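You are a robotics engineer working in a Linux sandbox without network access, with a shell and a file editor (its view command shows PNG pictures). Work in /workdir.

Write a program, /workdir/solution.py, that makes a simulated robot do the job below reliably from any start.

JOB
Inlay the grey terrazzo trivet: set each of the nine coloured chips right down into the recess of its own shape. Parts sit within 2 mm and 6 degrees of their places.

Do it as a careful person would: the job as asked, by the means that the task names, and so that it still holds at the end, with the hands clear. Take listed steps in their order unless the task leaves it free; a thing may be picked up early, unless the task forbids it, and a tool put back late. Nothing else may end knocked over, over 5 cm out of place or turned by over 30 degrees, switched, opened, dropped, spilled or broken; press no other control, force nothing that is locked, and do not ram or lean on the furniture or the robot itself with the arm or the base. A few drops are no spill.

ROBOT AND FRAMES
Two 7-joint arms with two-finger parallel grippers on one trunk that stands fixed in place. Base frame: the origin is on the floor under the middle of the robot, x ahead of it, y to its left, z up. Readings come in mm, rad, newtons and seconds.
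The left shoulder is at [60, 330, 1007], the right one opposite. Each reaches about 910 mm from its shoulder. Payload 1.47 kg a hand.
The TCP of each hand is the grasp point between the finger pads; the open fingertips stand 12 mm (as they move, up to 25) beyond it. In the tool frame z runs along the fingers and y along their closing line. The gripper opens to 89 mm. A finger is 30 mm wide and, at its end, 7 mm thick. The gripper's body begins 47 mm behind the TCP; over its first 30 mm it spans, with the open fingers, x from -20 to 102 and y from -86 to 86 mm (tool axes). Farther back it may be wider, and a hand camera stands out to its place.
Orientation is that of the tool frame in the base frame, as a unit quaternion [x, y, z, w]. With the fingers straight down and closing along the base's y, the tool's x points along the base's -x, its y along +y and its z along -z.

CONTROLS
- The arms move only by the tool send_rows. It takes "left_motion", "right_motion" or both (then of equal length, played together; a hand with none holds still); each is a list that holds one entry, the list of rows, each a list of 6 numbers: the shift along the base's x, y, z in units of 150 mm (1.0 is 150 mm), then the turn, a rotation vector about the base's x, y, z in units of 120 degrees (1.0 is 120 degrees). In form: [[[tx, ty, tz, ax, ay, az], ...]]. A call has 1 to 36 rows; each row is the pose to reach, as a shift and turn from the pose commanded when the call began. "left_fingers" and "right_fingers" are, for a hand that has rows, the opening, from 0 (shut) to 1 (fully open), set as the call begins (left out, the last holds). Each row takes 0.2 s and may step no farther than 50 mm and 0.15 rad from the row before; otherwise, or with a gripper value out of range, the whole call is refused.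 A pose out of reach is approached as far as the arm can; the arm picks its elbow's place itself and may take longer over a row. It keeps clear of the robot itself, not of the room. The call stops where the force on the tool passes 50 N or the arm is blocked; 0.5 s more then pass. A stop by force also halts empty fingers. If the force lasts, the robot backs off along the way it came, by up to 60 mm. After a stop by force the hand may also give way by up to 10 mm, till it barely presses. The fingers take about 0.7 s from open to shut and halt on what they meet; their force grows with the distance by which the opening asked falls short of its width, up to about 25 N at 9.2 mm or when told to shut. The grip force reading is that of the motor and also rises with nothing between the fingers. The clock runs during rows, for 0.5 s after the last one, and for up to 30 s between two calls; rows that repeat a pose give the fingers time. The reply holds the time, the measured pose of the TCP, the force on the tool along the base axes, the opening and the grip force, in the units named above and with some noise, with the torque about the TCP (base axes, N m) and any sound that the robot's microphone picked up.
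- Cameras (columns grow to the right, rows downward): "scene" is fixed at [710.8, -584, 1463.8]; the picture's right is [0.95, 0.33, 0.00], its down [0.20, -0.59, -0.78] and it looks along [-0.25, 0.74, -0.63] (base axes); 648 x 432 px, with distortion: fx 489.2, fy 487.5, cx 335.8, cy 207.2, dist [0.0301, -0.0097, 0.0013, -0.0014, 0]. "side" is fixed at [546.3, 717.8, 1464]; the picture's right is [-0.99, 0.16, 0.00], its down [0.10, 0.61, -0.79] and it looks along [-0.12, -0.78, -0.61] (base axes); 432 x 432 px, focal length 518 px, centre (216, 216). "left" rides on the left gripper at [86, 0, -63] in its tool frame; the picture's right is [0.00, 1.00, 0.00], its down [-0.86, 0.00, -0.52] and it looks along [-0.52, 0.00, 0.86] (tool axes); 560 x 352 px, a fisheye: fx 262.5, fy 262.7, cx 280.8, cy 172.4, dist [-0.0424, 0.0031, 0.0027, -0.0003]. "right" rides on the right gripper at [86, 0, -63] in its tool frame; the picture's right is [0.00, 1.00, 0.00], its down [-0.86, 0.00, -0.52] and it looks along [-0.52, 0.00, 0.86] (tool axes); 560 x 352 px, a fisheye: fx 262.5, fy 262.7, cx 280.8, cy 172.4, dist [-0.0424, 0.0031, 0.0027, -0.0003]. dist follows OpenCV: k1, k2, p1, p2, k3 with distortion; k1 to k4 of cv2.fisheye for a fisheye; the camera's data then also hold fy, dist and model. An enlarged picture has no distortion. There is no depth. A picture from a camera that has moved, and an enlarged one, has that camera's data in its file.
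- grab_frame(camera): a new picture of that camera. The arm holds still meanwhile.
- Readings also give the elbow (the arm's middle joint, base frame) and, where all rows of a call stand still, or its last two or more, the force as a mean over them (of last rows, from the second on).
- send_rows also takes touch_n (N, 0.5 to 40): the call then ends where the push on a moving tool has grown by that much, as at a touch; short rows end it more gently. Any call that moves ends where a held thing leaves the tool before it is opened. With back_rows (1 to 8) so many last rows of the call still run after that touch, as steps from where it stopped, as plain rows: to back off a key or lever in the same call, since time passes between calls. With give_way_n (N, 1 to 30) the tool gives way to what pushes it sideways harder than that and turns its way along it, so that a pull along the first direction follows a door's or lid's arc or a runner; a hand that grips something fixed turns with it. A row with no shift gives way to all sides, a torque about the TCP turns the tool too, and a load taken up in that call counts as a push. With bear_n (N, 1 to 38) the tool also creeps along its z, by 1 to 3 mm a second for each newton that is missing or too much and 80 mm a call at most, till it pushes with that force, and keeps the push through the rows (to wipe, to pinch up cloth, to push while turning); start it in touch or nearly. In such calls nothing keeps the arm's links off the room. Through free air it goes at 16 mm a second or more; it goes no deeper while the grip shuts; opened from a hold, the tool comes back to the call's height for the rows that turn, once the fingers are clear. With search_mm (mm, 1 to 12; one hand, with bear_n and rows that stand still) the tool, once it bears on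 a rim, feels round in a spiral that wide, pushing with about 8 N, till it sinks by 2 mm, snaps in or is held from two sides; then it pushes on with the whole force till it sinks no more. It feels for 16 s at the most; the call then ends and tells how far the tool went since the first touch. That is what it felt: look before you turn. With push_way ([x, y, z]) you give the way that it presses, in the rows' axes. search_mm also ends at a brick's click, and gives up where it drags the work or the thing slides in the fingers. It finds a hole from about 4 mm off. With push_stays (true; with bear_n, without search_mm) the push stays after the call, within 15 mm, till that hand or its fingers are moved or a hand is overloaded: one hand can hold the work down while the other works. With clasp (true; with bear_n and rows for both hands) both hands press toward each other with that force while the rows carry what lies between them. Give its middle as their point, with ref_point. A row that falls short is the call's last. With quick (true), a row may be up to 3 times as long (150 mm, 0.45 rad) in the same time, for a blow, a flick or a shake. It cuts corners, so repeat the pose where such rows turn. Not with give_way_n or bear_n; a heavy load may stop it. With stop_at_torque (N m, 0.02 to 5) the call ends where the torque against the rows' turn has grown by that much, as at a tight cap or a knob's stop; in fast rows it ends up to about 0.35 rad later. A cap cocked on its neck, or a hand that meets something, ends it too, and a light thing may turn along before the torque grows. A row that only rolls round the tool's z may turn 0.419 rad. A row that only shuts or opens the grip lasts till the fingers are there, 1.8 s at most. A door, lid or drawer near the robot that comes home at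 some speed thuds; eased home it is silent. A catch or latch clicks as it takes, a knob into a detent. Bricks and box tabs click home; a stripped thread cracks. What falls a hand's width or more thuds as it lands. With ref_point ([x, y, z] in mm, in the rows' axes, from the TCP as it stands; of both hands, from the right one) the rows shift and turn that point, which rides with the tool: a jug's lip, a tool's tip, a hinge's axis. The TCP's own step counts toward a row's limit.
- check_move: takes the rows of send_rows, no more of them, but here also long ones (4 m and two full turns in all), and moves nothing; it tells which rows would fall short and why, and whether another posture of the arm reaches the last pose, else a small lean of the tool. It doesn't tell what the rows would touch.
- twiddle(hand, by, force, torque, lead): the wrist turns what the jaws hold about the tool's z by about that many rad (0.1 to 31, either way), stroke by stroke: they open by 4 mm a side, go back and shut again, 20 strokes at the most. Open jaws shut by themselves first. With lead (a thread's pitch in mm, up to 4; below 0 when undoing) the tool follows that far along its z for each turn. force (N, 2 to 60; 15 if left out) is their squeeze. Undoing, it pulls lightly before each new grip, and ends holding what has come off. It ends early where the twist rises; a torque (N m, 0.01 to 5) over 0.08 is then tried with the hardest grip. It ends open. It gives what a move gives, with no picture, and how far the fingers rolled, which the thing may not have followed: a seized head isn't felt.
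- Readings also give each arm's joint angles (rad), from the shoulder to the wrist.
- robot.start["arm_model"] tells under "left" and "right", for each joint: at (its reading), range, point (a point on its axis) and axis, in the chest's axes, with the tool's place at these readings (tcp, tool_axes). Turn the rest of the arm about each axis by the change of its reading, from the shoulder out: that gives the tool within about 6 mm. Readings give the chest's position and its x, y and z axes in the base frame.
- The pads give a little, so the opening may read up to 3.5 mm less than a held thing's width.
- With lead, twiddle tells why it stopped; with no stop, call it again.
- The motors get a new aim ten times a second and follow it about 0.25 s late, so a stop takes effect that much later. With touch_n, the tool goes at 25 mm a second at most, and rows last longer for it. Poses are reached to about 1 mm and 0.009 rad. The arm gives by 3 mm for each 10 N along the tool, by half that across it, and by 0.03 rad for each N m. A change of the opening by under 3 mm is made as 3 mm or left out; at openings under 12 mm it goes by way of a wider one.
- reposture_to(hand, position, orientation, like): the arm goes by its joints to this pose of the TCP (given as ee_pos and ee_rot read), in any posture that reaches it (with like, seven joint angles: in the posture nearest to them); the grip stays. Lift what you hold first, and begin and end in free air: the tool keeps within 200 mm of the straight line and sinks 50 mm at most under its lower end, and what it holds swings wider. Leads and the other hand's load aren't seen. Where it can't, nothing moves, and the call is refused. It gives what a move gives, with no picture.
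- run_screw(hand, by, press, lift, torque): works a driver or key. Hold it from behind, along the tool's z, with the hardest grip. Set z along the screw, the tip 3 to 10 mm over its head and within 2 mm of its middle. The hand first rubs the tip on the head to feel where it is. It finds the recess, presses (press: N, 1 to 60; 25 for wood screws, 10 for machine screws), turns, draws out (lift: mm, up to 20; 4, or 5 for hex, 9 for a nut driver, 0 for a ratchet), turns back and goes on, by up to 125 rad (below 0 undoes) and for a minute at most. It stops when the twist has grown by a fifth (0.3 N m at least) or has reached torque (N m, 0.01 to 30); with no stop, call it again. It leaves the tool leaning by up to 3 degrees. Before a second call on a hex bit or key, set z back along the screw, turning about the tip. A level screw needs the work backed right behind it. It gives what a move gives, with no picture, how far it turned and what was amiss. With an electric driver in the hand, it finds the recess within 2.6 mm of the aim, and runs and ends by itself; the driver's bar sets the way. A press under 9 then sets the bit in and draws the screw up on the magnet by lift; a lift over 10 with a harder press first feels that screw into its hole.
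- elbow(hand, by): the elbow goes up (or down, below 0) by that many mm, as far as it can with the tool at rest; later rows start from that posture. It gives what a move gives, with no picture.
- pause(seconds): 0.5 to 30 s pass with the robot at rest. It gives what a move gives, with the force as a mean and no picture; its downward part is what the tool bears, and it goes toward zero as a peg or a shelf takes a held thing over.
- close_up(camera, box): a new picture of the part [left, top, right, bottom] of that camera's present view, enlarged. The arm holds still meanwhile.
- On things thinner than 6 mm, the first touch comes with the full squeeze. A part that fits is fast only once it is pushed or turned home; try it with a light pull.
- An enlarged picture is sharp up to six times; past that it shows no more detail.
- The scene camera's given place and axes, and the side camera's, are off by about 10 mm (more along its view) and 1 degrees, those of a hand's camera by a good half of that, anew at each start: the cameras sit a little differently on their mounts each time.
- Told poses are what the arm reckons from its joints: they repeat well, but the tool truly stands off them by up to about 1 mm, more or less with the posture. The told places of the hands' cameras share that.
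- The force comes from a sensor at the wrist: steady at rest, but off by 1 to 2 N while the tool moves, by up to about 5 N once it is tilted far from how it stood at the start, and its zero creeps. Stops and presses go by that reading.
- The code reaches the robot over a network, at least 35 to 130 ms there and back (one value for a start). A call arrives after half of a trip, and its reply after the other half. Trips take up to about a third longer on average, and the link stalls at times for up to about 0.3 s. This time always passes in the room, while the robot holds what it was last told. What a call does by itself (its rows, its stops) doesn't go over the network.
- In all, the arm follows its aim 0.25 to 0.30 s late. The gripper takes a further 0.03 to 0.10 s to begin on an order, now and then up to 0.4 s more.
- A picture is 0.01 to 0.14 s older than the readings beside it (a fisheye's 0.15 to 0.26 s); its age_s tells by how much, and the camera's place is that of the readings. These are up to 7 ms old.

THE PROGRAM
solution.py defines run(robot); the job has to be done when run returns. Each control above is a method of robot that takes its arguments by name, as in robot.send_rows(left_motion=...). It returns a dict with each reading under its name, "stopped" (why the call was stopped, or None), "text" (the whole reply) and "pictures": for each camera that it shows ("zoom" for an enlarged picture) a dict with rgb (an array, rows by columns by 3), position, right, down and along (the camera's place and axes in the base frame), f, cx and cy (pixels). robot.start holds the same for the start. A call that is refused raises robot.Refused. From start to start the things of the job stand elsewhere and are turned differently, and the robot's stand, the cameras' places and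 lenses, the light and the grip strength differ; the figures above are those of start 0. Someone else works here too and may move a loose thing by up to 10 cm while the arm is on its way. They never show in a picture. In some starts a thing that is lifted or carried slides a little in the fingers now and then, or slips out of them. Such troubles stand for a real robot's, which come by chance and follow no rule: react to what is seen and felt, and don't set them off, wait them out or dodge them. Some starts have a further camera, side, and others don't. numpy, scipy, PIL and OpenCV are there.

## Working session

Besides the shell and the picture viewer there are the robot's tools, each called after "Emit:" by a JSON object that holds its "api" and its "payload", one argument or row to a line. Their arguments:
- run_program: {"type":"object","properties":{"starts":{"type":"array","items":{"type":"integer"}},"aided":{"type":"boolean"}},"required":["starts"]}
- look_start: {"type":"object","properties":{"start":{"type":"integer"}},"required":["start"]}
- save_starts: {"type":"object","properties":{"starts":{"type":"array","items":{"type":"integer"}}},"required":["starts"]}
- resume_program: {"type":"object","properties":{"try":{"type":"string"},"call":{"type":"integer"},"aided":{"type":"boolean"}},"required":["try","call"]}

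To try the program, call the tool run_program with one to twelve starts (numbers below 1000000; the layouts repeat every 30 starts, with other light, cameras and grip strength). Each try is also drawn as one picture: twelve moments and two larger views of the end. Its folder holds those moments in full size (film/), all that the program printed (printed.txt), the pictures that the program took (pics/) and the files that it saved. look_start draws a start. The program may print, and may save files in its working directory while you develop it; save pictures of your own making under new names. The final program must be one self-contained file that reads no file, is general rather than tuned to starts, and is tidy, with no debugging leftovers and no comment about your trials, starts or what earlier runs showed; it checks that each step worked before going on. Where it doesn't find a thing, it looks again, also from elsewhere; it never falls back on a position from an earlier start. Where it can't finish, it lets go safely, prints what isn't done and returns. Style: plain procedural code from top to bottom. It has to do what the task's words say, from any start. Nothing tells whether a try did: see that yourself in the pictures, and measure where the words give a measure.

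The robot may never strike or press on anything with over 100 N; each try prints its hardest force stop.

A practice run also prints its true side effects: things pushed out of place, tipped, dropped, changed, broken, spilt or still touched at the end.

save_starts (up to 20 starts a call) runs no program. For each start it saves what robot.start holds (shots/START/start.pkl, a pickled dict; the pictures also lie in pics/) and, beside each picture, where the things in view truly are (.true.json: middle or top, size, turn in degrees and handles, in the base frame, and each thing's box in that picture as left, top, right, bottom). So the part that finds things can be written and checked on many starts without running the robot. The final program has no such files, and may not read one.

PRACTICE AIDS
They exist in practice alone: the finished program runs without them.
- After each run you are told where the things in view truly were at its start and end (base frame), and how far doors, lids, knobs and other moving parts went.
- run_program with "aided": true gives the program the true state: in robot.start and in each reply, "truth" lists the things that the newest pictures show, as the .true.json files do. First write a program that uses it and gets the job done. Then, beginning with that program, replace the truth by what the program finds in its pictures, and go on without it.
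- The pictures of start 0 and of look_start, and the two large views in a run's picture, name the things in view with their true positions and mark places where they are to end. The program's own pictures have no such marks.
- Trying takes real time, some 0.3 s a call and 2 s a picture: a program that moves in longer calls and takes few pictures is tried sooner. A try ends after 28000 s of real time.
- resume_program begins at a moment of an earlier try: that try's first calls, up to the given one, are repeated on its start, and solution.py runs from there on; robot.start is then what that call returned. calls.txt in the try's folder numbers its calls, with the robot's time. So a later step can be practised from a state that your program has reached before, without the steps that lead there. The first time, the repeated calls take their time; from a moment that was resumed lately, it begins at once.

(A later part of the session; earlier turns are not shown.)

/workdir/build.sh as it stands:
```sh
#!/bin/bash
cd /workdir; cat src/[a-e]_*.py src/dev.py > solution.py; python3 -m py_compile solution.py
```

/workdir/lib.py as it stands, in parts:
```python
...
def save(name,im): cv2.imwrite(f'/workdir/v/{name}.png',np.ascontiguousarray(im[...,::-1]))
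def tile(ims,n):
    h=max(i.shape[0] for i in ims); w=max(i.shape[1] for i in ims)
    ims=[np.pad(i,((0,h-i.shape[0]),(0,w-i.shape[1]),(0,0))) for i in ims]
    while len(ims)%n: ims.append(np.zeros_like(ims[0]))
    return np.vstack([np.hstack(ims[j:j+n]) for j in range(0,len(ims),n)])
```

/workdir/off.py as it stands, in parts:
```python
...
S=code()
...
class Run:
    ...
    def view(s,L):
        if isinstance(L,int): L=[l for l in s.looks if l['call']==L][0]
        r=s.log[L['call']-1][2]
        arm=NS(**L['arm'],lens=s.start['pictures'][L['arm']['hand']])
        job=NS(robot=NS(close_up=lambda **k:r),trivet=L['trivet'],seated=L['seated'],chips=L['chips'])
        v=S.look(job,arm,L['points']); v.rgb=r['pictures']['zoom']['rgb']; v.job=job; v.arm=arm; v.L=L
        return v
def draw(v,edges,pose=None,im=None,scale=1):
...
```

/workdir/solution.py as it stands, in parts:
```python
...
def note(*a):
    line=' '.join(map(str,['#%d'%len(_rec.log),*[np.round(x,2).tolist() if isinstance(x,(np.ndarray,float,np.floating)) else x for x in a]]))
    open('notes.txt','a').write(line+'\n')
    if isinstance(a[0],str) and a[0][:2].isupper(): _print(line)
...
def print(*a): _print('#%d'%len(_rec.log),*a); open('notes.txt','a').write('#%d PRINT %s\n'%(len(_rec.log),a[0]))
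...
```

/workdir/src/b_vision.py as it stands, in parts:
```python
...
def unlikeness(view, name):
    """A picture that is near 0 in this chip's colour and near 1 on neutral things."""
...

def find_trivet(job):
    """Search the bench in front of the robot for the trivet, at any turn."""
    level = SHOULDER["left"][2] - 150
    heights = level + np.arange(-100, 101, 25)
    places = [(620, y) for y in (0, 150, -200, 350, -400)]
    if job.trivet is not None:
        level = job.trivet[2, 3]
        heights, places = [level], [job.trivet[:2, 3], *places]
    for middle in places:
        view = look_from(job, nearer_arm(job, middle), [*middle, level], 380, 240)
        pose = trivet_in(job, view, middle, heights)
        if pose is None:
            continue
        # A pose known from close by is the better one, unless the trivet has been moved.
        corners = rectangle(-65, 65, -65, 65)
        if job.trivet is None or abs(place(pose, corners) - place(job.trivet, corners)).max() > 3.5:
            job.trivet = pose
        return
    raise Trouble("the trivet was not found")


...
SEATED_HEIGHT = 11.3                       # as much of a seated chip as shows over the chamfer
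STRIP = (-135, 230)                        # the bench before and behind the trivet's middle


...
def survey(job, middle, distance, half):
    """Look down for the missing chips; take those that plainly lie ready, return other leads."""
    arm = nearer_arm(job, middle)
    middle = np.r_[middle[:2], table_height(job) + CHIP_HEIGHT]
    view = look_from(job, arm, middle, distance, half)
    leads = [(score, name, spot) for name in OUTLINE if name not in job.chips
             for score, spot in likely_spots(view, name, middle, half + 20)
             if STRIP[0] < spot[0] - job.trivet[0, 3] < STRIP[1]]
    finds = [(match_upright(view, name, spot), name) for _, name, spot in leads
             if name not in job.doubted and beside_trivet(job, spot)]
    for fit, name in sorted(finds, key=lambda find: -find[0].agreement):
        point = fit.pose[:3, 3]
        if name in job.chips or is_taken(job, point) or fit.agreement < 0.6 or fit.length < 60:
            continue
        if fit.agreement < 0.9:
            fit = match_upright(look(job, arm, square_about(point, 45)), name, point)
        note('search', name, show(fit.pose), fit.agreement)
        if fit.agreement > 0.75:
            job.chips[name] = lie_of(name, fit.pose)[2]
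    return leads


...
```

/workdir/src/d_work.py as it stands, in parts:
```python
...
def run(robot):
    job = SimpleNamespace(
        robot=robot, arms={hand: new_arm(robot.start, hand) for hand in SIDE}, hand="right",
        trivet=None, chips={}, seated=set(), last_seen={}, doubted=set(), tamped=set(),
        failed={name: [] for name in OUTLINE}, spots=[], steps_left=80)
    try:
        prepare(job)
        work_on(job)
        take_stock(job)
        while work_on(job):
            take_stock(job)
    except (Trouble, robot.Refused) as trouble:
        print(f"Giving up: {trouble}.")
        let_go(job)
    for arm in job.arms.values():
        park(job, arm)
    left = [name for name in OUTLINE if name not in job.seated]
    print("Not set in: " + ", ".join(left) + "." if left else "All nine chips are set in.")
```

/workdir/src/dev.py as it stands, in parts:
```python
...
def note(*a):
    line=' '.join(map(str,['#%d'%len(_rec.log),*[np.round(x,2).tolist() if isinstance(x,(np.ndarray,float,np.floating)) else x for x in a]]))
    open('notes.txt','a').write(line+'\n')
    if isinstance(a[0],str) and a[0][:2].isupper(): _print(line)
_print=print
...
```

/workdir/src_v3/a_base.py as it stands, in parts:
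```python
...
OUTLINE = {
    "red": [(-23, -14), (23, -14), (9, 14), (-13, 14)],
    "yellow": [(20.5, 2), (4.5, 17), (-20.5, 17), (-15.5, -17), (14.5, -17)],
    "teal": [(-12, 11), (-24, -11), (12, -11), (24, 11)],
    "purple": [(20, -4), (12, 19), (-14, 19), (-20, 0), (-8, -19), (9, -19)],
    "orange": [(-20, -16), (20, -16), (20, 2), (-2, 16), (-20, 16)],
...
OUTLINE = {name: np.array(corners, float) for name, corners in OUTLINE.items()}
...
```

View /workdir/v/a.png

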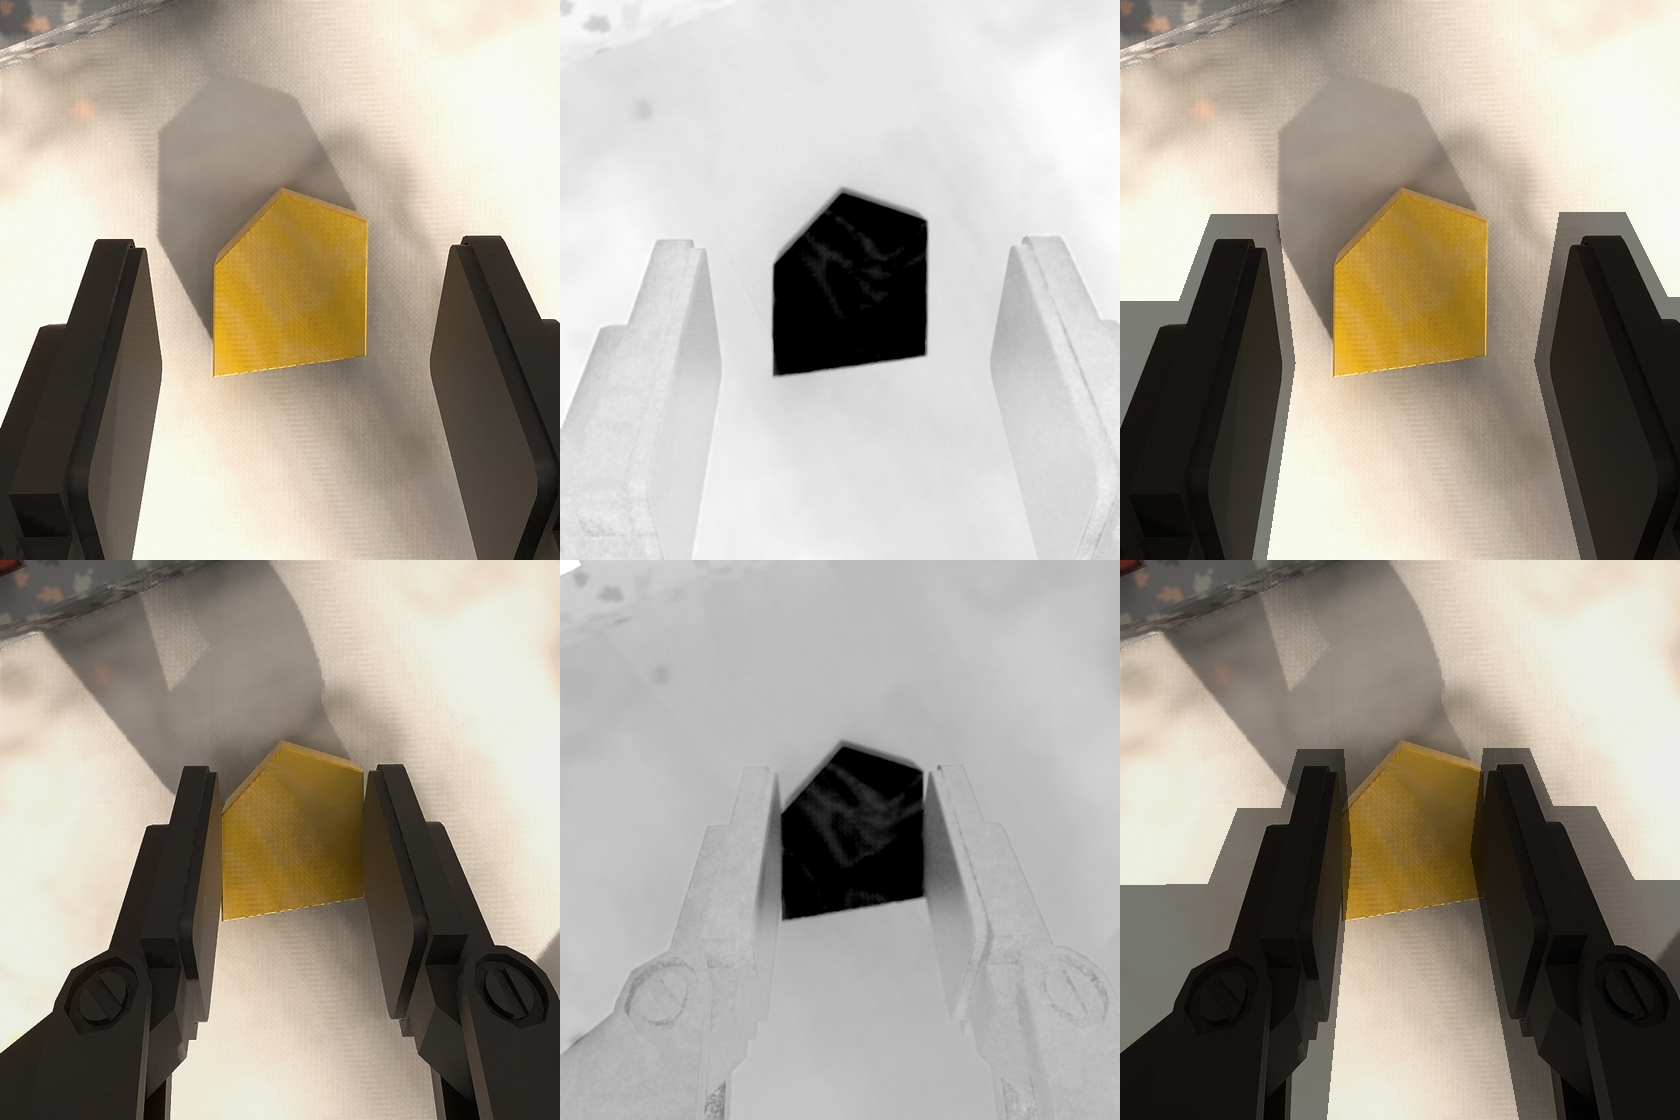

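```bash
cd /workdir && python3 - <<'EOF'
p='src/b_vision.py'; s=open(p).read()
s=s.replace("STRIP = (-135, 230)                        # the bench before and behind the trivet's middle\n","STRIP = np.array([-135, 230])              # the bench before and behind the trivet's middle\n")
s=s.replace("if STRIP[0] < spot[0] - job.trivet[0, 3] < STRIP[1]]","if job.strip[0] < spot[0] < job.strip[1]]")
open(p,'w').write(s)
p='src/d_work.py'; s=open(p).read()
s=s.replace("""    find_trivet(job)
    for hand in ("right", "left"):""","""    find_trivet(job)
    job.strip = job.trivet[0, 3] + STRIP
    for hand in ("right", "left"):""")
s=s.replace("failed={name: [] for name in OUTLINE}, spots=[], steps_left=80)","failed={name: [] for name in OUTLINE}, strip=None, spots=[], steps_left=80)")
open(p,'w').write(s)
p='src/dev.py'; s=open(p).read()
s=s.replace("CHAOS=4","CHAOS=0")
s=s.replace("if isinstance(a[0],str) and a[0][:2].isupper(): _print(line)","if a[0] in ('TAMP','REFUSED') or a[0]=='STOP' and 'held thing' not in line: _print(line[:150])")
open(p,'w').write(s)
EOF
./build.sh; ls runs/017_start4; du -sh runs; df -h /workdir | tail -1
```

```text
calls.txt
film
film.png
log.pkl
notes.txt
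pics
printed.txt
solution.py
7.4G	runs
/dev/vda        252G  8.9G   73G  11% /
```

Emit:
{"api": "run_program", "payload": {
  "starts": [93,96,98,100,102,103,104,105,106,107,108,109]
}}

```text
start 93: the program ran to its end; ended at 432 s after 230 calls; force stops 0; side effects: none; picture: runs/018_start93/film.png
truly, at the start (base frame, mm): grey terrazzo trivet middle [613.0, 16.0, 857.0], turned -93.0 degrees; red chip middle [528.0, -129.0, 858.0], turned -118.0 degrees; yellow chip middle [620.0, 169.0, 858.0], turned 138.0 degrees; teal chip middle [517.0, 262.0, 858.0], turned 95.0 degrees; purple chip middle [600.0, -269.0, 858.0], turned -72.0 degrees; orange chip middle [704.0, -161.0, 858.0], turned -93.0 degrees; green chip middle [545.0, 165.0, 858.0], turned -150.0 degrees; blue chip middle [515.0, -215.0, 858.0], turned 134.0 degrees; pink chip middle [577.0, 259.0, 858.0], turned 129.0 degrees; black chip middle [633.0, -168.0, 858.0], turned 91.0 degrees
truly, at the end (base frame, mm): grey terrazzo trivet middle [613.0, 16.0, 857.0], turned -93.0 degrees; red chip middle [680.0, 79.0, 866.0], turned -73.0 degrees; yellow chip middle [678.0, 15.0, 866.0], turned 22.0 degrees; teal chip middle [671.0, -47.0, 866.0], turned -133.0 degrees; purple chip middle [616.0, 76.0, 866.0], turned -27.0 degrees; orange chip middle [614.0, 14.0, 866.0], turned -108.0 degrees; green chip middle [611.0, -45.0, 866.0], turned -43.0 degrees; blue chip middle [557.0, 80.0, 866.0], turned 67.0 degrees; pink chip middle [554.0, 24.0, 866.0], turned 108.0 degrees; black chip middle [548.0, -41.0, 866.0], turned 7.0 degrees
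truly, parts that move: spray bottle trigger turns from 0 (shut) to 20 (open) degrees: -0 at the start, -0 to -0 on the way, -0 at the end
#94 Looking again: the teal chip does not lie right in the fingers.
#230 All nine chips are set in.
calls 230 cpu 18 wall 628 clock 432.0

start 96: the program ran to its end; ended at 346 s after 199 calls; force stops 0; side effects: none; picture: runs/018_start96/film.png
truly, at the start (base frame, mm): grey terrazzo trivet middle [645.0, 88.0, 857.0], turned -95.0 degrees; red chip middle [558.0, -77.0, 858.0], turned 170.0 degrees; yellow chip middle [717.0, 231.0, 858.0], turned -5.0 degrees; teal chip middle [617.0, 387.0, 858.0], turned 75.0 degrees; purple chip middle [687.0, -146.0, 858.0], turned -92.0 degrees; orange chip middle [745.0, -66.0, 858.0], turned -70.0 degrees; green chip middle [600.0, 286.0, 858.0], turned 12.0 degrees; blue chip middle [617.0, -161.0, 858.0], turned 19.0 degrees; pink chip middle [702.0, 387.0, 858.0], turned -43.0 degrees; black chip middle [668.0, -75.0, 858.0], turned 8.0 degrees; sponge middle [860.0, -120.0, 866.0]
truly, at the end (base frame, mm): grey terrazzo trivet middle [645.0, 88.0, 857.0], turned -95.0 degrees; red chip middle [714.0, 149.0, 866.0], turned -75.0 degrees; yellow chip middle [709.0, 86.0, 866.0], turned 21.0 degrees; teal chip middle [701.0, 23.0, 866.0], turned 46.0 degrees; purple chip middle [650.0, 148.0, 866.0], turned -30.0 degrees; orange chip middle [645.0, 87.0, 866.0], turned -110.0 degrees; green chip middle [641.0, 27.0, 866.0], turned -44.0 degrees; blue chip middle [591.0, 154.0, 866.0], turned 65.0 degrees; pink chip middle [586.0, 97.0, 866.0], turned 105.0 degrees; black chip middle [579.0, 33.0, 866.0], turned 5.0 degrees
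#199 All nine chips are set in.
calls 199 cpu 14 wall 509 clock 345.9

start 98: the program ran to its end; ended at 389 s after 209 calls; force stops 0; side effects: none; picture: runs/018_start98/film.png
truly, at the start (base frame, mm): grey terrazzo trivet middle [664.0, 104.0, 857.0], turned -91.0 degrees; red chip middle [595.0, -37.0, 858.0], turned 3.0 degrees; yellow chip middle [727.0, 280.0, 858.0], turned -126.0 degrees; teal chip middle [630.0, 387.0, 858.0], turned -126.0 degrees; purple chip middle [722.0, -119.0, 858.0], turned -92.0 degrees; orange chip middle [757.0, -46.0, 858.0], turned 136.0 degrees; green chip middle [557.0, 246.0, 858.0], turned 9.0 degrees; blue chip middle [591.0, -97.0, 858.0], turned 127.0 degrees; pink chip middle [630.0, 276.0, 858.0], turned 0.0 degrees; black chip middle [674.0, -49.0, 858.0], turned 86.0 degrees
truly, at the end (base frame, mm): grey terrazzo trivet middle [664.0, 104.0, 857.0], turned -91.0 degrees; red chip middle [730.0, 168.0, 866.0], turned -71.0 degrees; yellow chip middle [729.0, 105.0, 866.0], turned 24.0 degrees; teal chip middle [724.0, 42.0, 866.0], turned -131.0 degrees; purple chip middle [666.0, 164.0, 866.0], turned -27.0 degrees; orange chip middle [664.0, 102.0, 866.0], turned -106.0 degrees; green chip middle [664.0, 42.0, 866.0], turned -41.0 degrees; blue chip middle [607.0, 166.0, 866.0], turned 69.0 degrees; pink chip middle [606.0, 110.0, 866.0], turned 109.0 degrees; black chip middle [601.0, 45.0, 866.0], turned 9.0 degrees
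truly, parts that move: spray bottle trigger turns from 0 (shut) to 20 (open) degrees: -0 at the start, -0 to -0 on the way, -0 at the end
#209 All nine chips are set in.
calls 209 cpu 14 wall 584 clock 388.7

start 100: the program ran to its end; ended at 376 s after 207 calls; force stops 0; side effects: none; picture: runs/018_start100/film.png
truly, at the start (base frame, mm): grey terrazzo trivet middle [618.0, 66.0, 857.0], turned -90.0 degrees; red chip middle [515.0, -91.0, 858.0], turned 94.0 degrees; yellow chip middle [587.0, 208.0, 858.0], turned 30.0 degrees; teal chip middle [647.0, 221.0, 858.0], turned -81.0 degrees; purple chip middle [680.0, -195.0, 858.0], turned 175.0 degrees; orange chip middle [719.0, -127.0, 858.0], turned -82.0 degrees; green chip middle [506.0, 221.0, 858.0], turned -79.0 degrees; blue chip middle [548.0, -215.0, 858.0], turned -156.0 degrees; pink chip middle [641.0, 295.0, 858.0], turned 84.0 degrees; black chip middle [596.0, -97.0, 858.0], turned -173.0 degrees
truly, at the end (base frame, mm): grey terrazzo trivet middle [618.0, 66.0, 857.0], turned -90.0 degrees; red chip middle [682.0, 133.0, 866.0], turned -70.0 degrees; yellow chip middle [683.0, 69.0, 866.0], turned 25.0 degrees; teal chip middle [680.0, 6.0, 866.0], turned -130.0 degrees; purple chip middle [618.0, 127.0, 866.0], turned -25.0 degrees; orange chip middle [619.0, 65.0, 866.0], turned -105.0 degrees; green chip middle [619.0, 5.0, 866.0], turned -40.0 degrees; blue chip middle [560.0, 127.0, 866.0], turned 70.0 degrees; pink chip middle [560.0, 70.0, 866.0], turned 110.0 degrees; black chip middle [557.0, 6.0, 866.0], turned 10.0 degrees
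truly, parts that move: spray bottle trigger turns from 0 (shut) to 20 (open) degrees: -0 at the start, -0 to -0 on the way, -0 at the end
#207 All nine chips are set in.
calls 207 cpu 13 wall 537 clock 375.6

start 102: the program ran to its end; ended at 717 s after 375 calls; force stops 0; side effects: none; picture: runs/018_start102/film.png
truly, at the start (base frame, mm): grey terrazzo trivet middle [654.0, -5.0, 857.0], turned -91.0 degrees; red chip middle [611.0, -139.0, 858.0], turned 11.0 degrees; yellow chip middle [726.0, 157.0, 858.0], turned -60.0 degrees; teal chip middle [672.0, 282.0, 858.0], turned 84.0 degrees; purple chip middle [712.0, -272.0, 858.0], turned -24.0 degrees; orange chip middle [751.0, -152.0, 858.0], turned 19.0 degrees; green chip middle [573.0, 187.0, 858.0], turned -77.0 degrees; blue chip middle [618.0, -220.0, 858.0], turned 174.0 degrees; pink chip middle [659.0, 179.0, 858.0], turned -19.0 degrees; black chip middle [678.0, -142.0, 858.0], turned -145.0 degrees
truly, at the end (base frame, mm): grey terrazzo trivet middle [655.0, -5.0, 857.0], turned -91.0 degrees; red chip middle [720.0, 59.0, 866.0], turned -71.0 degrees; yellow chip middle [718.0, -4.0, 866.0], turned 24.0 degrees; teal chip middle [714.0, -66.0, 866.0], turned 49.0 degrees; purple chip middle [655.0, 55.0, 866.0], turned -27.0 degrees; orange chip middle [655.0, -6.0, 866.0], turned -106.0 degrees; green chip middle [654.0, -66.0, 866.0], turned -41.0 degrees; blue chip middle [597.0, 58.0, 866.0], turned 68.0 degrees; pink chip middle [596.0, 1.0, 866.0], turned 109.0 degrees; black chip middle [591.0, -64.0, 866.0], turned 8.0 degrees
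truly, parts that move: spray bottle trigger turns from 0 (shut) to 20 (open) degrees: -0 at the start, -0 to -0 on the way, -0 at the end
#64 Looking again: the green chip slipped out of the fingers.
#93 Looking again: the red chip slipped out of the fingers.
#122 Looking again: the yellow chip is not where it was.
#292 Looking again: the green chip does not lie right in the fingers.
#375 All nine chips are set in.
calls 375 cpu 54 wall 1007 clock 717.3

start 103: the program ran to its end; ended at 380 s after 207 calls; force stops 0; side effects: none; picture: runs/018_start103/film.png
truly, at the start (base frame, mm): grey terrazzo trivet middle [593.0, -40.0, 857.0], turned -91.0 degrees; red chip middle [503.0, -216.0, 858.0], turned -151.0 degrees; yellow chip middle [606.0, 111.0, 858.0], turned -168.0 degrees; teal chip middle [603.0, 209.0, 858.0], turned -78.0 degrees; purple chip middle [715.0, -309.0, 858.0], turned 37.0 degrees; orange chip middle [708.0, -188.0, 858.0], turned -59.0 degrees; green chip middle [513.0, 110.0, 858.0], turned 170.0 degrees; blue chip middle [603.0, -287.0, 858.0], turned -38.0 degrees; pink chip middle [686.0, 160.0, 858.0], turned -170.0 degrees; black chip middle [612.0, -198.0, 858.0], turned 143.0 degrees
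truly, at the end (base frame, mm): grey terrazzo trivet middle [593.0, -40.0, 857.0], turned -91.0 degrees; red chip middle [658.0, 25.0, 866.0], turned -71.0 degrees; yellow chip middle [657.0, -39.0, 866.0], turned 24.0 degrees; teal chip middle [653.0, -102.0, 866.0], turned -131.0 degrees; purple chip middle [594.0, 20.0, 866.0], turned -26.0 degrees; orange chip middle [593.0, -42.0, 866.0], turned -106.0 degrees; green chip middle [592.0, -101.0, 866.0], turned -41.0 degrees; blue chip middle [535.0, 24.0, 866.0], turned 68.0 degrees; pink chip middle [535.0, -34.0, 866.0], turned 109.0 degrees; black chip middle [529.0, -98.0, 866.0], turned 9.0 degrees
truly, parts that move: stirrer power key slides from 0 (shut) to 2 (open) mm: -0 at the start, -0 to -0 on the way, -0 at the end
#207 All nine chips are set in.
calls 207 cpu 14 wall 581 clock 380.0

start 104: the program ran to its end; ended at 404 s after 222 calls; force stops 0; side effects: none; picture: runs/018_start104/film.png
truly, at the start (base frame, mm): grey terrazzo trivet middle [649.0, -42.0, 857.0], turned -92.0 degrees; red chip middle [556.0, -183.0, 858.0], turned 98.0 degrees; yellow chip middle [723.0, 146.0, 858.0], turned -94.0 degrees; teal chip middle [598.0, 199.0, 858.0], turned 37.0 degrees; purple chip middle [664.0, -303.0, 858.0], turned 9.0 degrees; orange chip middle [750.0, -236.0, 858.0], turned -80.0 degrees; green chip middle [594.0, 129.0, 858.0], turned -134.0 degrees; blue chip middle [560.0, -271.0, 858.0], turned 122.0 degrees; pink chip middle [668.0, 231.0, 858.0], turned 9.0 degrees; black chip middle [643.0, -201.0, 858.0], turned 172.0 degrees
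truly, at the end (base frame, mm): grey terrazzo trivet middle [649.0, -42.0, 857.0], turned -92.0 degrees; red chip middle [715.0, 21.0, 866.0], turned -72.0 degrees; yellow chip middle [713.0, -42.0, 866.0], turned 23.0 degrees; teal chip middle [709.0, -106.0, 866.0], turned 48.0 degrees; purple chip middle [651.0, 17.0, 866.0], turned -27.0 degrees; orange chip middle [650.0, -45.0, 866.0], turned -107.0 degrees; green chip middle [648.0, -103.0, 866.0], turned -42.0 degrees; blue chip middle [593.0, 21.0, 866.0], turned 68.0 degrees; pink chip middle [590.0, -36.0, 866.0], turned 108.0 degrees; black chip middle [585.0, -101.0, 866.0], turned 8.0 degrees
truly, parts that move: spray bottle trigger turns from 0 (shut) to 20 (open) degrees: -0 at the start, -0 to -0 on the way, -0 at the end
#222 All nine chips are set in.
calls 222 cpu 15 wall 588 clock 403.6

start 105: the program ran to its end; ended at 647 s after 346 calls; force stops 0; side effects: none; picture: runs/018_start105/film.png
truly, at the start (base frame, mm): grey terrazzo trivet middle [642.0, 11.0, 857.0], turned -87.0 degrees; red chip middle [612.0, -134.0, 858.0], turned 31.0 degrees; yellow chip middle [706.0, 158.0, 858.0], turned -159.0 degrees; teal chip middle [638.0, 259.0, 858.0], turned -18.0 degrees; purple chip middle [744.0, -236.0, 858.0], turned 172.0 degrees; orange chip middle [769.0, -172.0, 858.0], turned -86.0 degrees; green chip middle [605.0, 193.0, 858.0], turned 102.0 degrees; blue chip middle [675.0, -241.0, 858.0], turned 176.0 degrees; pink chip middle [701.0, 284.0, 858.0], turned -87.0 degrees; black chip middle [673.0, -159.0, 858.0], turned 74.0 degrees
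truly, at the end (base frame, mm): grey terrazzo trivet middle [642.0, 11.0, 857.0], turned -87.0 degrees; red chip middle [702.0, 80.0, 866.0], turned -67.0 degrees; yellow chip middle [706.0, 16.0, 866.0], turned 27.0 degrees; teal chip middle [706.0, -46.0, 866.0], turned -127.0 degrees; purple chip middle [639.0, 71.0, 866.0], turned -22.0 degrees; orange chip middle [641.0, 9.0, 866.0], turned -102.0 degrees; green chip middle [645.0, -50.0, 866.0], turned -36.0 degrees; blue chip middle [580.0, 70.0, 866.0], turned 73.0 degrees; pink chip middle [582.0, 13.0, 866.0], turned 114.0 degrees; black chip middle [583.0, -52.0, 866.0], turned 13.0 degrees
truly, parts that move: spray bottle trigger turns from 0 (shut) to 20 (open) degrees: -0 at the start, -0 to -0 on the way, -0 at the end
#67 Looking again: the green chip slipped out of the fingers.
#103 Looking again: the green chip slipped out of the fingers.
#141 Looking again: the green chip is not where it was.
#202 Looking again: the blue chip slipped out of the fingers.
#346 All nine chips are set in.
calls 346 cpu 41 wall 986 clock 647.0

start 106: the program ran to its end; ended at 418 s after 226 calls; force stops 0; side effects: none; picture: runs/018_start106/film.png
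truly, at the start (base frame, mm): grey terrazzo trivet middle [645.0, 1.0, 857.0], turned -94.0 degrees; red chip middle [566.0, -145.0, 858.0], turned -127.0 degrees; yellow chip middle [731.0, 152.0, 858.0], turned -114.0 degrees; teal chip middle [653.0, 235.0, 858.0], turned 0.0 degrees; purple chip middle [731.0, -247.0, 858.0], turned -27.0 degrees; orange chip middle [763.0, -149.0, 858.0], turned 119.0 degrees; green chip middle [649.0, 187.0, 858.0], turned 159.0 degrees; blue chip middle [612.0, -224.0, 858.0], turned -42.0 degrees; pink chip middle [723.0, 234.0, 858.0], turned -10.0 degrees; black chip middle [667.0, -141.0, 858.0], turned 93.0 degrees
truly, at the end (base frame, mm): grey terrazzo trivet middle [645.0, 1.0, 857.0], turned -94.0 degrees; red chip middle [712.0, 62.0, 866.0], turned -73.0 degrees; yellow chip middle [709.0, -1.0, 866.0], turned 22.0 degrees; teal chip middle [703.0, -64.0, 866.0], turned -133.0 degrees; purple chip middle [648.0, 61.0, 866.0], turned -29.0 degrees; orange chip middle [645.0, -1.0, 866.0], turned -109.0 degrees; green chip middle [642.0, -60.0, 866.0], turned -43.0 degrees; blue chip middle [590.0, 65.0, 866.0], turned 66.0 degrees; pink chip middle [586.0, 9.0, 866.0], turned 107.0 degrees; black chip middle [580.0, -56.0, 866.0], turned 6.0 degrees
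truly, parts that move: spray bottle trigger turns from 0 (shut) to 20 (open) degrees: -0 at the start, -0 to -0 on the way, -0 at the end
#226 All nine chips are set in.
calls 226 cpu 15 wall 614 clock 418.4

start 107: the program ran to its end; ended at 342 s after 195 calls; force stops 0; side effects: none; picture: runs/018_start107/film.png
truly, at the start (base frame, mm): grey terrazzo trivet middle [690.0, -37.0, 857.0], turned -87.0 degrees; red chip middle [616.0, -200.0, 858.0], turned -121.0 degrees; yellow chip middle [726.0, 110.0, 858.0], turned 80.0 degrees; teal chip middle [625.0, 218.0, 858.0], turned -93.0 degrees; purple chip middle [729.0, -300.0, 858.0], turned 2.0 degrees; orange chip middle [804.0, -179.0, 858.0], turned 142.0 degrees; green chip middle [650.0, 124.0, 858.0], turned 11.0 degrees; blue chip middle [615.0, -261.0, 858.0], turned 0.0 degrees; pink chip middle [731.0, 212.0, 858.0], turned -174.0 degrees; black chip middle [730.0, -214.0, 858.0], turned 81.0 degrees
truly, at the end (base frame, mm): grey terrazzo trivet middle [691.0, -37.0, 857.0], turned -87.0 degrees; red chip middle [750.0, 32.0, 866.0], turned -67.0 degrees; yellow chip middle [754.0, -31.0, 866.0], turned 28.0 degrees; teal chip middle [755.0, -94.0, 866.0], turned -127.0 degrees; purple chip middle [687.0, 24.0, 866.0], turned -22.0 degrees; orange chip middle [690.0, -39.0, 866.0], turned -102.0 degrees; green chip middle [694.0, -97.0, 866.0], turned -37.0 degrees; blue chip middle [628.0, 22.0, 866.0], turned 73.0 degrees; pink chip middle [632.0, -35.0, 866.0], turned 113.0 degrees; black chip middle [632.0, -100.0, 866.0], turned 13.0 degrees
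#195 All nine chips are set in.
calls 195 cpu 16 wall 533 clock 341.5

start 108: the program ran to its end; ended at 424 s after 233 calls; force stops 0; side effects: none; picture: runs/018_start108/film.png
truly, at the start (base frame, mm): grey terrazzo trivet middle [610.0, 100.0, 857.0], turned -90.0 degrees; red chip middle [521.0, -55.0, 858.0], turned -62.0 degrees; yellow chip middle [684.0, 264.0, 858.0], turned 22.0 degrees; teal chip middle [519.0, 368.0, 858.0], turned 19.0 degrees; purple chip middle [704.0, -140.0, 858.0], turned 56.0 degrees; orange chip middle [714.0, -55.0, 858.0], turned 135.0 degrees; green chip middle [532.0, 266.0, 858.0], turned -163.0 degrees; blue chip middle [573.0, -117.0, 858.0], turned -17.0 degrees; pink chip middle [611.0, 313.0, 858.0], turned -134.0 degrees; black chip middle [643.0, -54.0, 858.0], turned -19.0 degrees
truly, at the end (base frame, mm): grey terrazzo trivet middle [610.0, 100.0, 857.0], turned -90.0 degrees; red chip middle [674.0, 166.0, 866.0], turned -69.0 degrees; yellow chip middle [674.0, 103.0, 866.0], turned 25.0 degrees; teal chip middle [671.0, 39.0, 866.0], turned -130.0 degrees; purple chip middle [609.0, 160.0, 866.0], turned -25.0 degrees; orange chip middle [610.0, 98.0, 866.0], turned -105.0 degrees; green chip middle [611.0, 38.0, 866.0], turned -39.0 degrees; blue chip middle [551.0, 162.0, 866.0], turned 70.0 degrees; pink chip middle [551.0, 104.0, 866.0], turned 110.0 degrees; black chip middle [548.0, 39.0, 866.0], turned 10.0 degrees
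truly, parts that move: spray bottle trigger turns from 0 (shut) to 20 (open) degrees: -0 at the start, -0 to -0 on the way, -0 at the end
#111 Looking again: the pink chip does not lie right in the fingers.
#233 All nine chips are set in.
calls 233 cpu 18 wall 637 clock 423.8

start 109: the program ran to its end; ended at 527 s after 291 calls; force stops 0; side effects: none; picture: runs/018_start109/film.png
truly, at the start (base frame, mm): grey terrazzo trivet middle [641.0, -57.0, 857.0], turned -93.0 degrees; red chip middle [571.0, -204.0, 858.0], turned -138.0 degrees; yellow chip middle [648.0, 145.0, 858.0], turned -100.0 degrees; teal chip middle [572.0, 210.0, 858.0], turned -171.0 degrees; purple chip middle [706.0, -290.0, 858.0], turned 10.0 degrees; orange chip middle [725.0, -213.0, 858.0], turned -86.0 degrees; green chip middle [577.0, 135.0, 858.0], turned 65.0 degrees; blue chip middle [633.0, -302.0, 858.0], turned -12.0 degrees; pink chip middle [649.0, 211.0, 858.0], turned 28.0 degrees; black chip middle [775.0, -189.0, 858.0], turned 77.0 degrees
truly, at the end (base frame, mm): grey terrazzo trivet middle [641.0, -57.0, 857.0], turned -93.0 degrees; red chip middle [708.0, 5.0, 866.0], turned -73.0 degrees; yellow chip middle [705.0, -59.0, 866.0], turned 22.0 degrees; teal chip middle [698.0, -121.0, 866.0], turned -134.0 degrees; purple chip middle [644.0, 3.0, 866.0], turned -29.0 degrees; orange chip middle [641.0, -59.0, 866.0], turned -108.0 degrees; green chip middle [638.0, -118.0, 866.0], turned -43.0 degrees; blue chip middle [585.0, 7.0, 866.0], turned 66.0 degrees; pink chip middle [583.0, -49.0, 866.0], turned 107.0 degrees; black chip middle [576.0, -114.0, 866.0], turned 7.0 degrees
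truly, parts that move: spray bottle trigger turns from 0 (shut) to 20 (open) degrees: -0 at the start, -0 to -0 on the way, -0 at the end
#54 Looking again: the pink chip slipped out of the fingers.
#90 Looking again: the pink chip slipped out of the fingers.
#291 All nine chips are set in.
calls 291 cpu 34 wall 765 clock 526.8
```

```bash
cd /workdir; for s in 93 102 108 105; do grep -B5 -h "does not lie\|not where" runs/018_start$s/notes.txt | grep -v lower | cut -c1-160; echo; done; cat > t12.py <<'EOF'
from off import *
ims=[]
for st,c,name in ((93,94,'teal'),(102,292,'green'),(108,111,'pink')):
    R=Run(18,st)
    v=R.view(c); ims.append(v.rgb); im=S.unlikeness(v,name); ims.append(draw(v,[],im=im))
save('a',tile(ims[::2]+ims[1::2],3))
EOF
python3 t12.py
```

```text
#88 teal left in 10.75 [155.25, 8.0] [671.52, -46.7, 874.74, 47.31, 0.0, 0.0]
#90  hover [0.67, 0.11, -0.0, 1.43, 0.0, 0.0] 1.0 160.0
#94  grip -6.9 [0.18, 1.25, 0.0, 0.13, 0.0, 0.0] 0.03 2.0 0.01
#94 PRINT Looking again: the teal chip does not lie right in the fingers.

#106 search blue [617.52, -220.17, 865.77, 174.28, -0.02, 0.0] 0.99
#112 STUDY red [612.37, -125.16, 865.78] [615.62, -127.76, 866.85, 5.3, 0.21, 0.62] 0 0.66 1.08 0.8 374.0
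#120 STUDY green [582.37, 104.84, 867.1] [584.31, 107.13, 867.49, 0.78, -2.35, -1.43] 0 2.75 0.41 0.73 334.0
#120 yellow left in 21.0 [119.48, 21.0] [718.11, -4.27, 875.1, 23.47, 0.0, 0.0]
#122  hover [-1.32, -1.24, -0.0, -0.79, 0.0, -0.0] 0.0 0.0
#122 PRINT Looking again: the yellow chip is not where it was.
--
#286 green left down 70.29 [66.57, 31.0] [667.5, -180.36, 867.1, 45.53, 0.0, 0.0]
#288  hover [0.17, 0.34, 0.0, 0.53, -0.0, 0.01] 0.74 122.0
#292  grip -6.85 [-0.48, 0.15, -0.0, 0.07, 0.0, 0.0] 0.33 32.0 -0.48
#292 PRINT Looking again: the green chip does not lie right in the fingers.

#105 pink left in 2.1 [-133.94, -0.0] [550.79, 103.95, 874.21, 110.15, 0.0, 0.0]
#107  hover [-0.38, -0.3, 0.0, 0.19, 0.01, -0.01] 1.0 168.0
#111  grip -7.1 [-0.71, -0.22, -0.0, -0.01, 0.0, 0.0] 0.0 0.0 -0.22
#111 PRINT Looking again: the pink chip does not lie right in the fingers.

#139  seated teal [0.34, 0.1, 0.0, 0.03, -0.01, -0.0] 0.93 138.0
#139 green left in 18.0 [105.44, 8.0] [646.62, -48.22, 875.17, -36.87, 0.0, 0.0]
#141  hover [-1.8, 0.32, -0.0, 7.67, -0.0, 0.0] 0.0 0.0
#141 PRINT Looking again: the green chip is not where it was.
```

View /workdir/v/a.png

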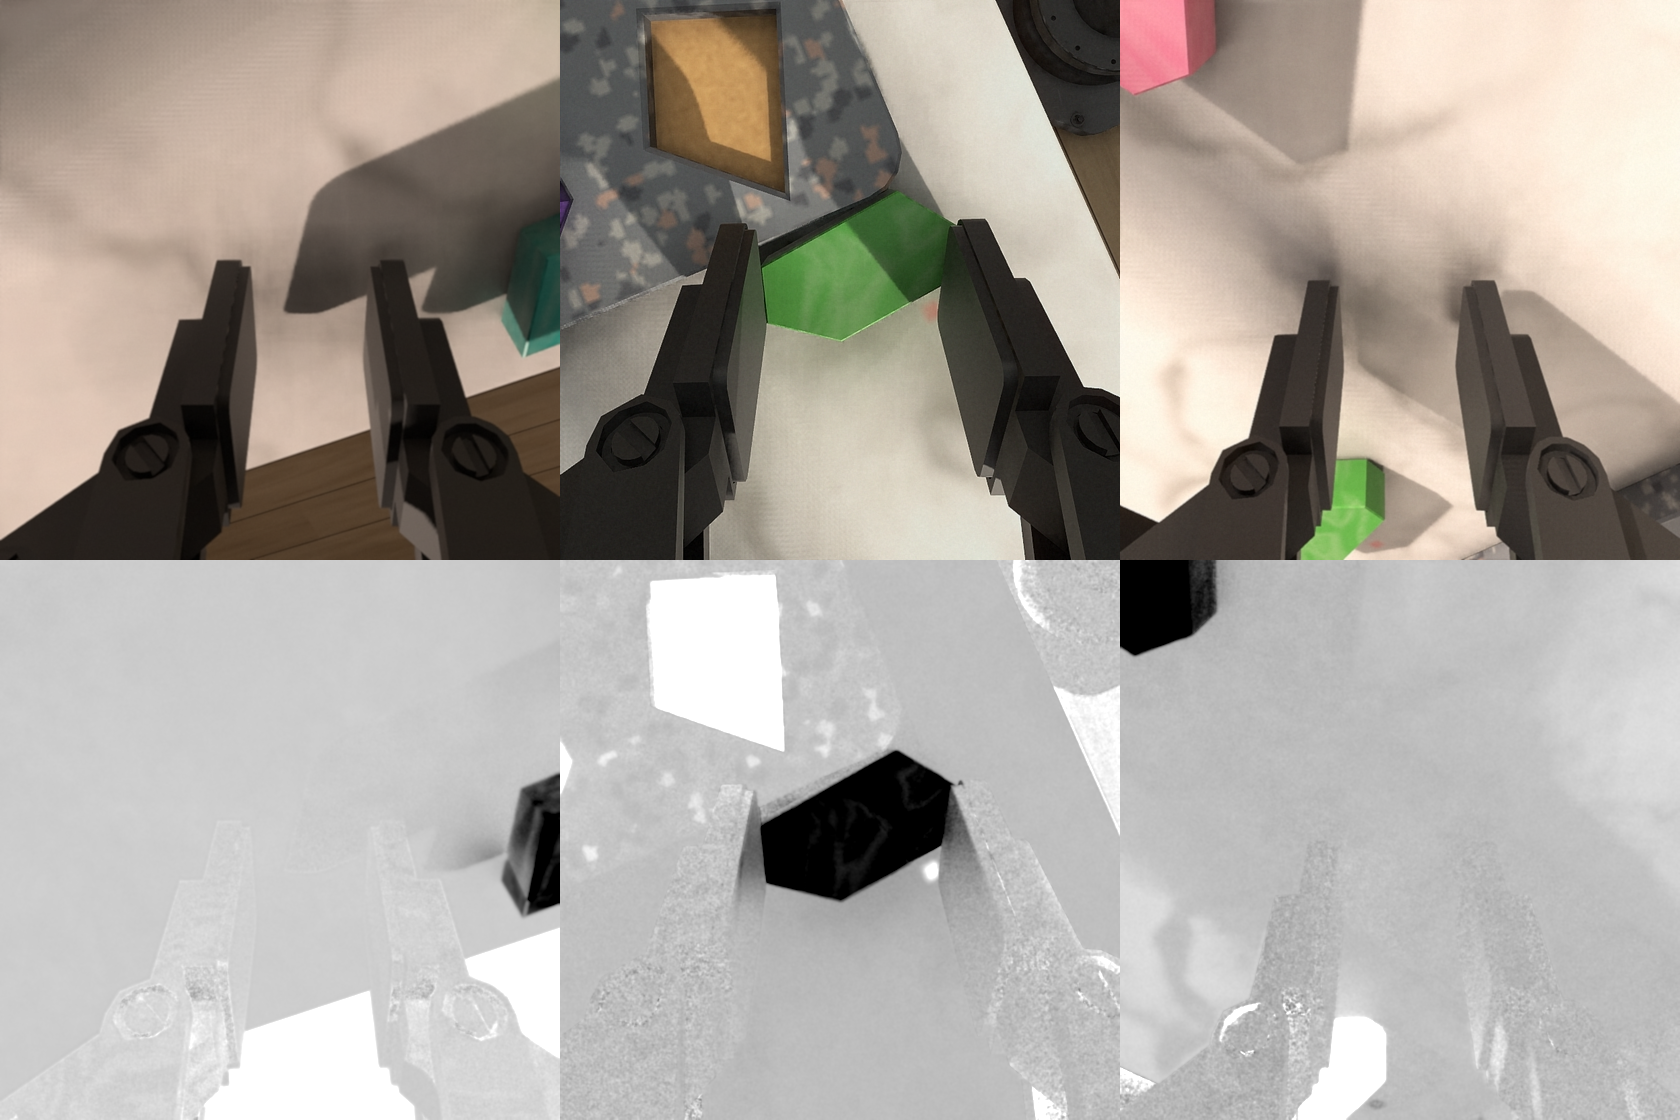

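```bash
cd /workdir && cat > final.sh <<'EOF'
#!/bin/bash
cd /workdir
cat src/[a-d]_*.py | grep -v "^ *note(" | sed -e 's/, swell=0.0)/)/' -e 's/, swell=change\[6\])/)/' > solution.py
python3 -m py_compile solution.py
awk 'length>100{print "LONG", FNR}' solution.py
python3 - <<'PY'
import ast,re,collections
src=open('/workdir/solution.py').read(); tree=ast.parse(src)
loads=collections.Counter(n.id for n in ast.walk(tree) if isinstance(n,ast.Name) and isinstance(n.ctx,ast.Load))
top=[]
for n in tree.body:
    if isinstance(n,(ast.FunctionDef,ast.ClassDef)): top.append(n.name)
    elif isinstance(n,ast.Assign): top+= [x.id for t in n.targets for x in ast.walk(t) if isinstance(x,ast.Name)]
    elif isinstance(n,(ast.Import,ast.ImportFrom)): top+=[(a.asname or a.name) for a in n.names]
print('unused top:',[t for t in top if not loads[t] and t!='run'])
for f in ast.walk(tree):
    if isinstance(f,ast.FunctionDef):
        l={n.id for n in ast.walk(f) if isinstance(n,ast.Name) and isinstance(n.ctx,ast.Load)}
        s={n.id for n in ast.walk(f) if isinstance(n,ast.Name) and isinstance(n.ctx,ast.Store)}|{a.arg for a in f.args.args}
        if s-l-{'_'}: print(f.name,'unused',s-l-{'_'})
attrs=collections.Counter(n.attr for n in ast.walk(tree) if isinstance(n,ast.Attribute) and isinstance(n.ctx,ast.Load))
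for c in ast.walk(tree):
    if isinstance(c,ast.Call) and getattr(c.func,'id','')=='SimpleNamespace':
        for k in c.keywords:
            if k.arg and not attrs[k.arg]: print('unused field',k.arg)
import builtins
known=set(top)|set(dir(builtins))|{n.id for n in ast.walk(tree) if isinstance(n,ast.Name) and isinstance(n.ctx,ast.Store)}|{n.arg for n in ast.walk(tree) if isinstance(n,ast.arg)}|{n.name for n in ast.walk(tree) if isinstance(n,(ast.FunctionDef,ast.ExceptHandler))}
print('undefined:',set(loads)-known, 'lines',src.count('\n'))
PY
EOF
chmod +x final.sh && ./final.sh; grep -n "note\|show(\|swell\|open(" solution.py; grep -n -B3 -A1 "^# ------" solution.py | grep -v "^--" | head -80
```

```text
unused top: []
undefined: set() lines 1530
586:    unknown takes up the swell that blur gives to all edges alike.  The result holds the pose,
1249:def note_spots(job):
1471:    note_spots(job)
18-from scipy.optimize import least_squares
19-from scipy.spatial.transform import Rotation
20-
21:# ---------------------------------------------------------------- the parts
22-
55-TRIVET_HALF, TRIVET_HEIGHT = 96.0, 14.0
56-RECESS_DEPTH, CORK_DEPTH, CHAMFER, PLAY = 6.0, 5.0, 1.1, 0.4
57-
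58:# ---------------------------------------------------------------- the robot
59-
76-    """A chip has left the fingers."""
77-
78-
79:# ---------------------------------------------------------------- geometry
80-
213-        pose[2, 3] += shift
214-
215-
216:# ---------------------------------------------------------------- moving an arm
217-
433-    other = "right" if job.hand == "left" else "left"
434-    return take_arm(job, other if point[1] * SIDE[other] > 90 else job.hand)
435-
436:# ---------------------------------------------------------------- pictures
437-
522-    return np.minimum(np.hypot(np.maximum(1 - along / 0.75, 0), 3 * off_hue), 1.3)
523-
524-
525:# ---------------------------------------------------------------- fitting outlines
526-
620-                           length=2.0 * agrees.sum(), edges=found)
621-
622-
623:# ---------------------------------------------------------------- the trivet
624-
760-    return True
761-
762-
763:# ---------------------------------------------------------------- the chips
764-
988-                follow_leads(job, name, leads)
989-
990-
991:# ---------------------------------------------------------------- choosing grips
992-
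1257-                job.spots.append((spot, apart(spot, points.mean(0)) / 10))
1258-
1259-
1260:# ---------------------------------------------------------------- handling a chip
1261-
1451-        release(job, arm, 10)
1452-
1453-
1454:# ---------------------------------------------------------------- the job
1455-
```

```bash
cd /workdir && sed -i '1i\\' src/b_vision.py && head -4 src/b_vision.py && cat t2.py | head -60
```

```text
# ---------------------------------------------------------------- pictures

from off import *
import time,sys
rng=np.random.default_rng(0)
def mk(st,k=0):
    T=truth(st); t=T['grey terrazzo trivet']
    job=NS(trivet=S.flat_pose(*t['centre'][:2],864,np.radians(t['yaw']+90)),seated=set(),chips={},failed={n:[] for n in S.OUTLINE},spots=[],hand='left')
    for n in S.OUTLINE:
        c=T[n+' chip']; job.chips[n]=S.flat_pose(*c['centre'][:2],866,np.radians(c['yaw'])+(k>=20)*rng.uniform(0,6.3))
    S.note_spots(job)
    return job
def sim(job,drop=0):
    out=[]
    while len(job.seated)<9 and len(out)<50:
        s=S.next_step(job)
        if not s: out.append('FAIL '+str([(n,show(job.chips[n])) for n in set(job.chips)-job.seated])); break
        s.home=s.ending=='in'
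        if s.ending=='over': s.target=S.tipping(s.name,s.target,np.pi/2)@s.target
        face=S.lie_of(s.name,job.chips[s.name])[0]
        lean=round(np.degrees(S.tool_angles(job.chips[s.name]@s.grip.tool)[1]))
        src=job.chips[s.name]
        job.chips[s.name]=S.resting(s.name,S.lie_of(s.name,s.target)[2],[*S.place(s.target,S.CENTRE)[:2],850]) if not s.home else s.target
        job.hand=s.grip.hand
        c=s.grip.cost-max(lean,-1.5*lean)
        if rng.random()<drop:
            for _ in range(50):
                p=src[:3,3]+rng.random()*(s.target[:3,3]-src[:3,3])+rng.normal(0,15,3); p[2]=850
                if abs(S.place(np.linalg.inv(job.trivet),p)[:2]).max()<125: p[2]=864
                if any(S.apart(q[:2,3],p)<48 for n,q in job.chips.items() if n!=s.name): continue
                st=S.rolled(s.name,rng.integers(len(S.OUTLINE[s.name])),rng.choice([0,np.pi/2,np.pi,np.pi-.3]))
                job.chips[s.name]=S.resting(s.name,S.flat_pose(0,0,0,rng.uniform(0,7))@st,p); out.append(f'DROP-{s.name[:3]}'); break
            else: job.chips[s.name]=src
            continue
        if s.home: job.seated.add(s.name)
        out.append(f"{'' if s.home else 'R%d>%d-'%(face,S.lie_of(s.name,s.target)[0])}{s.name[:3]}:{s.grip.hand[0]}{lean}{'V%d'%c if c>30 else 'v' if c>10 else ''}")
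    return ' '.join(out)
if __name__=='__main__':
  for k in range(int(sys.argv[1]),int(sys.argv[2])):
    t0=time.time(); o=sim(mk(k%20,k),float(sys.argv[3]))
    print(k,o,round(time.time()-t0,1),flush=True)
```

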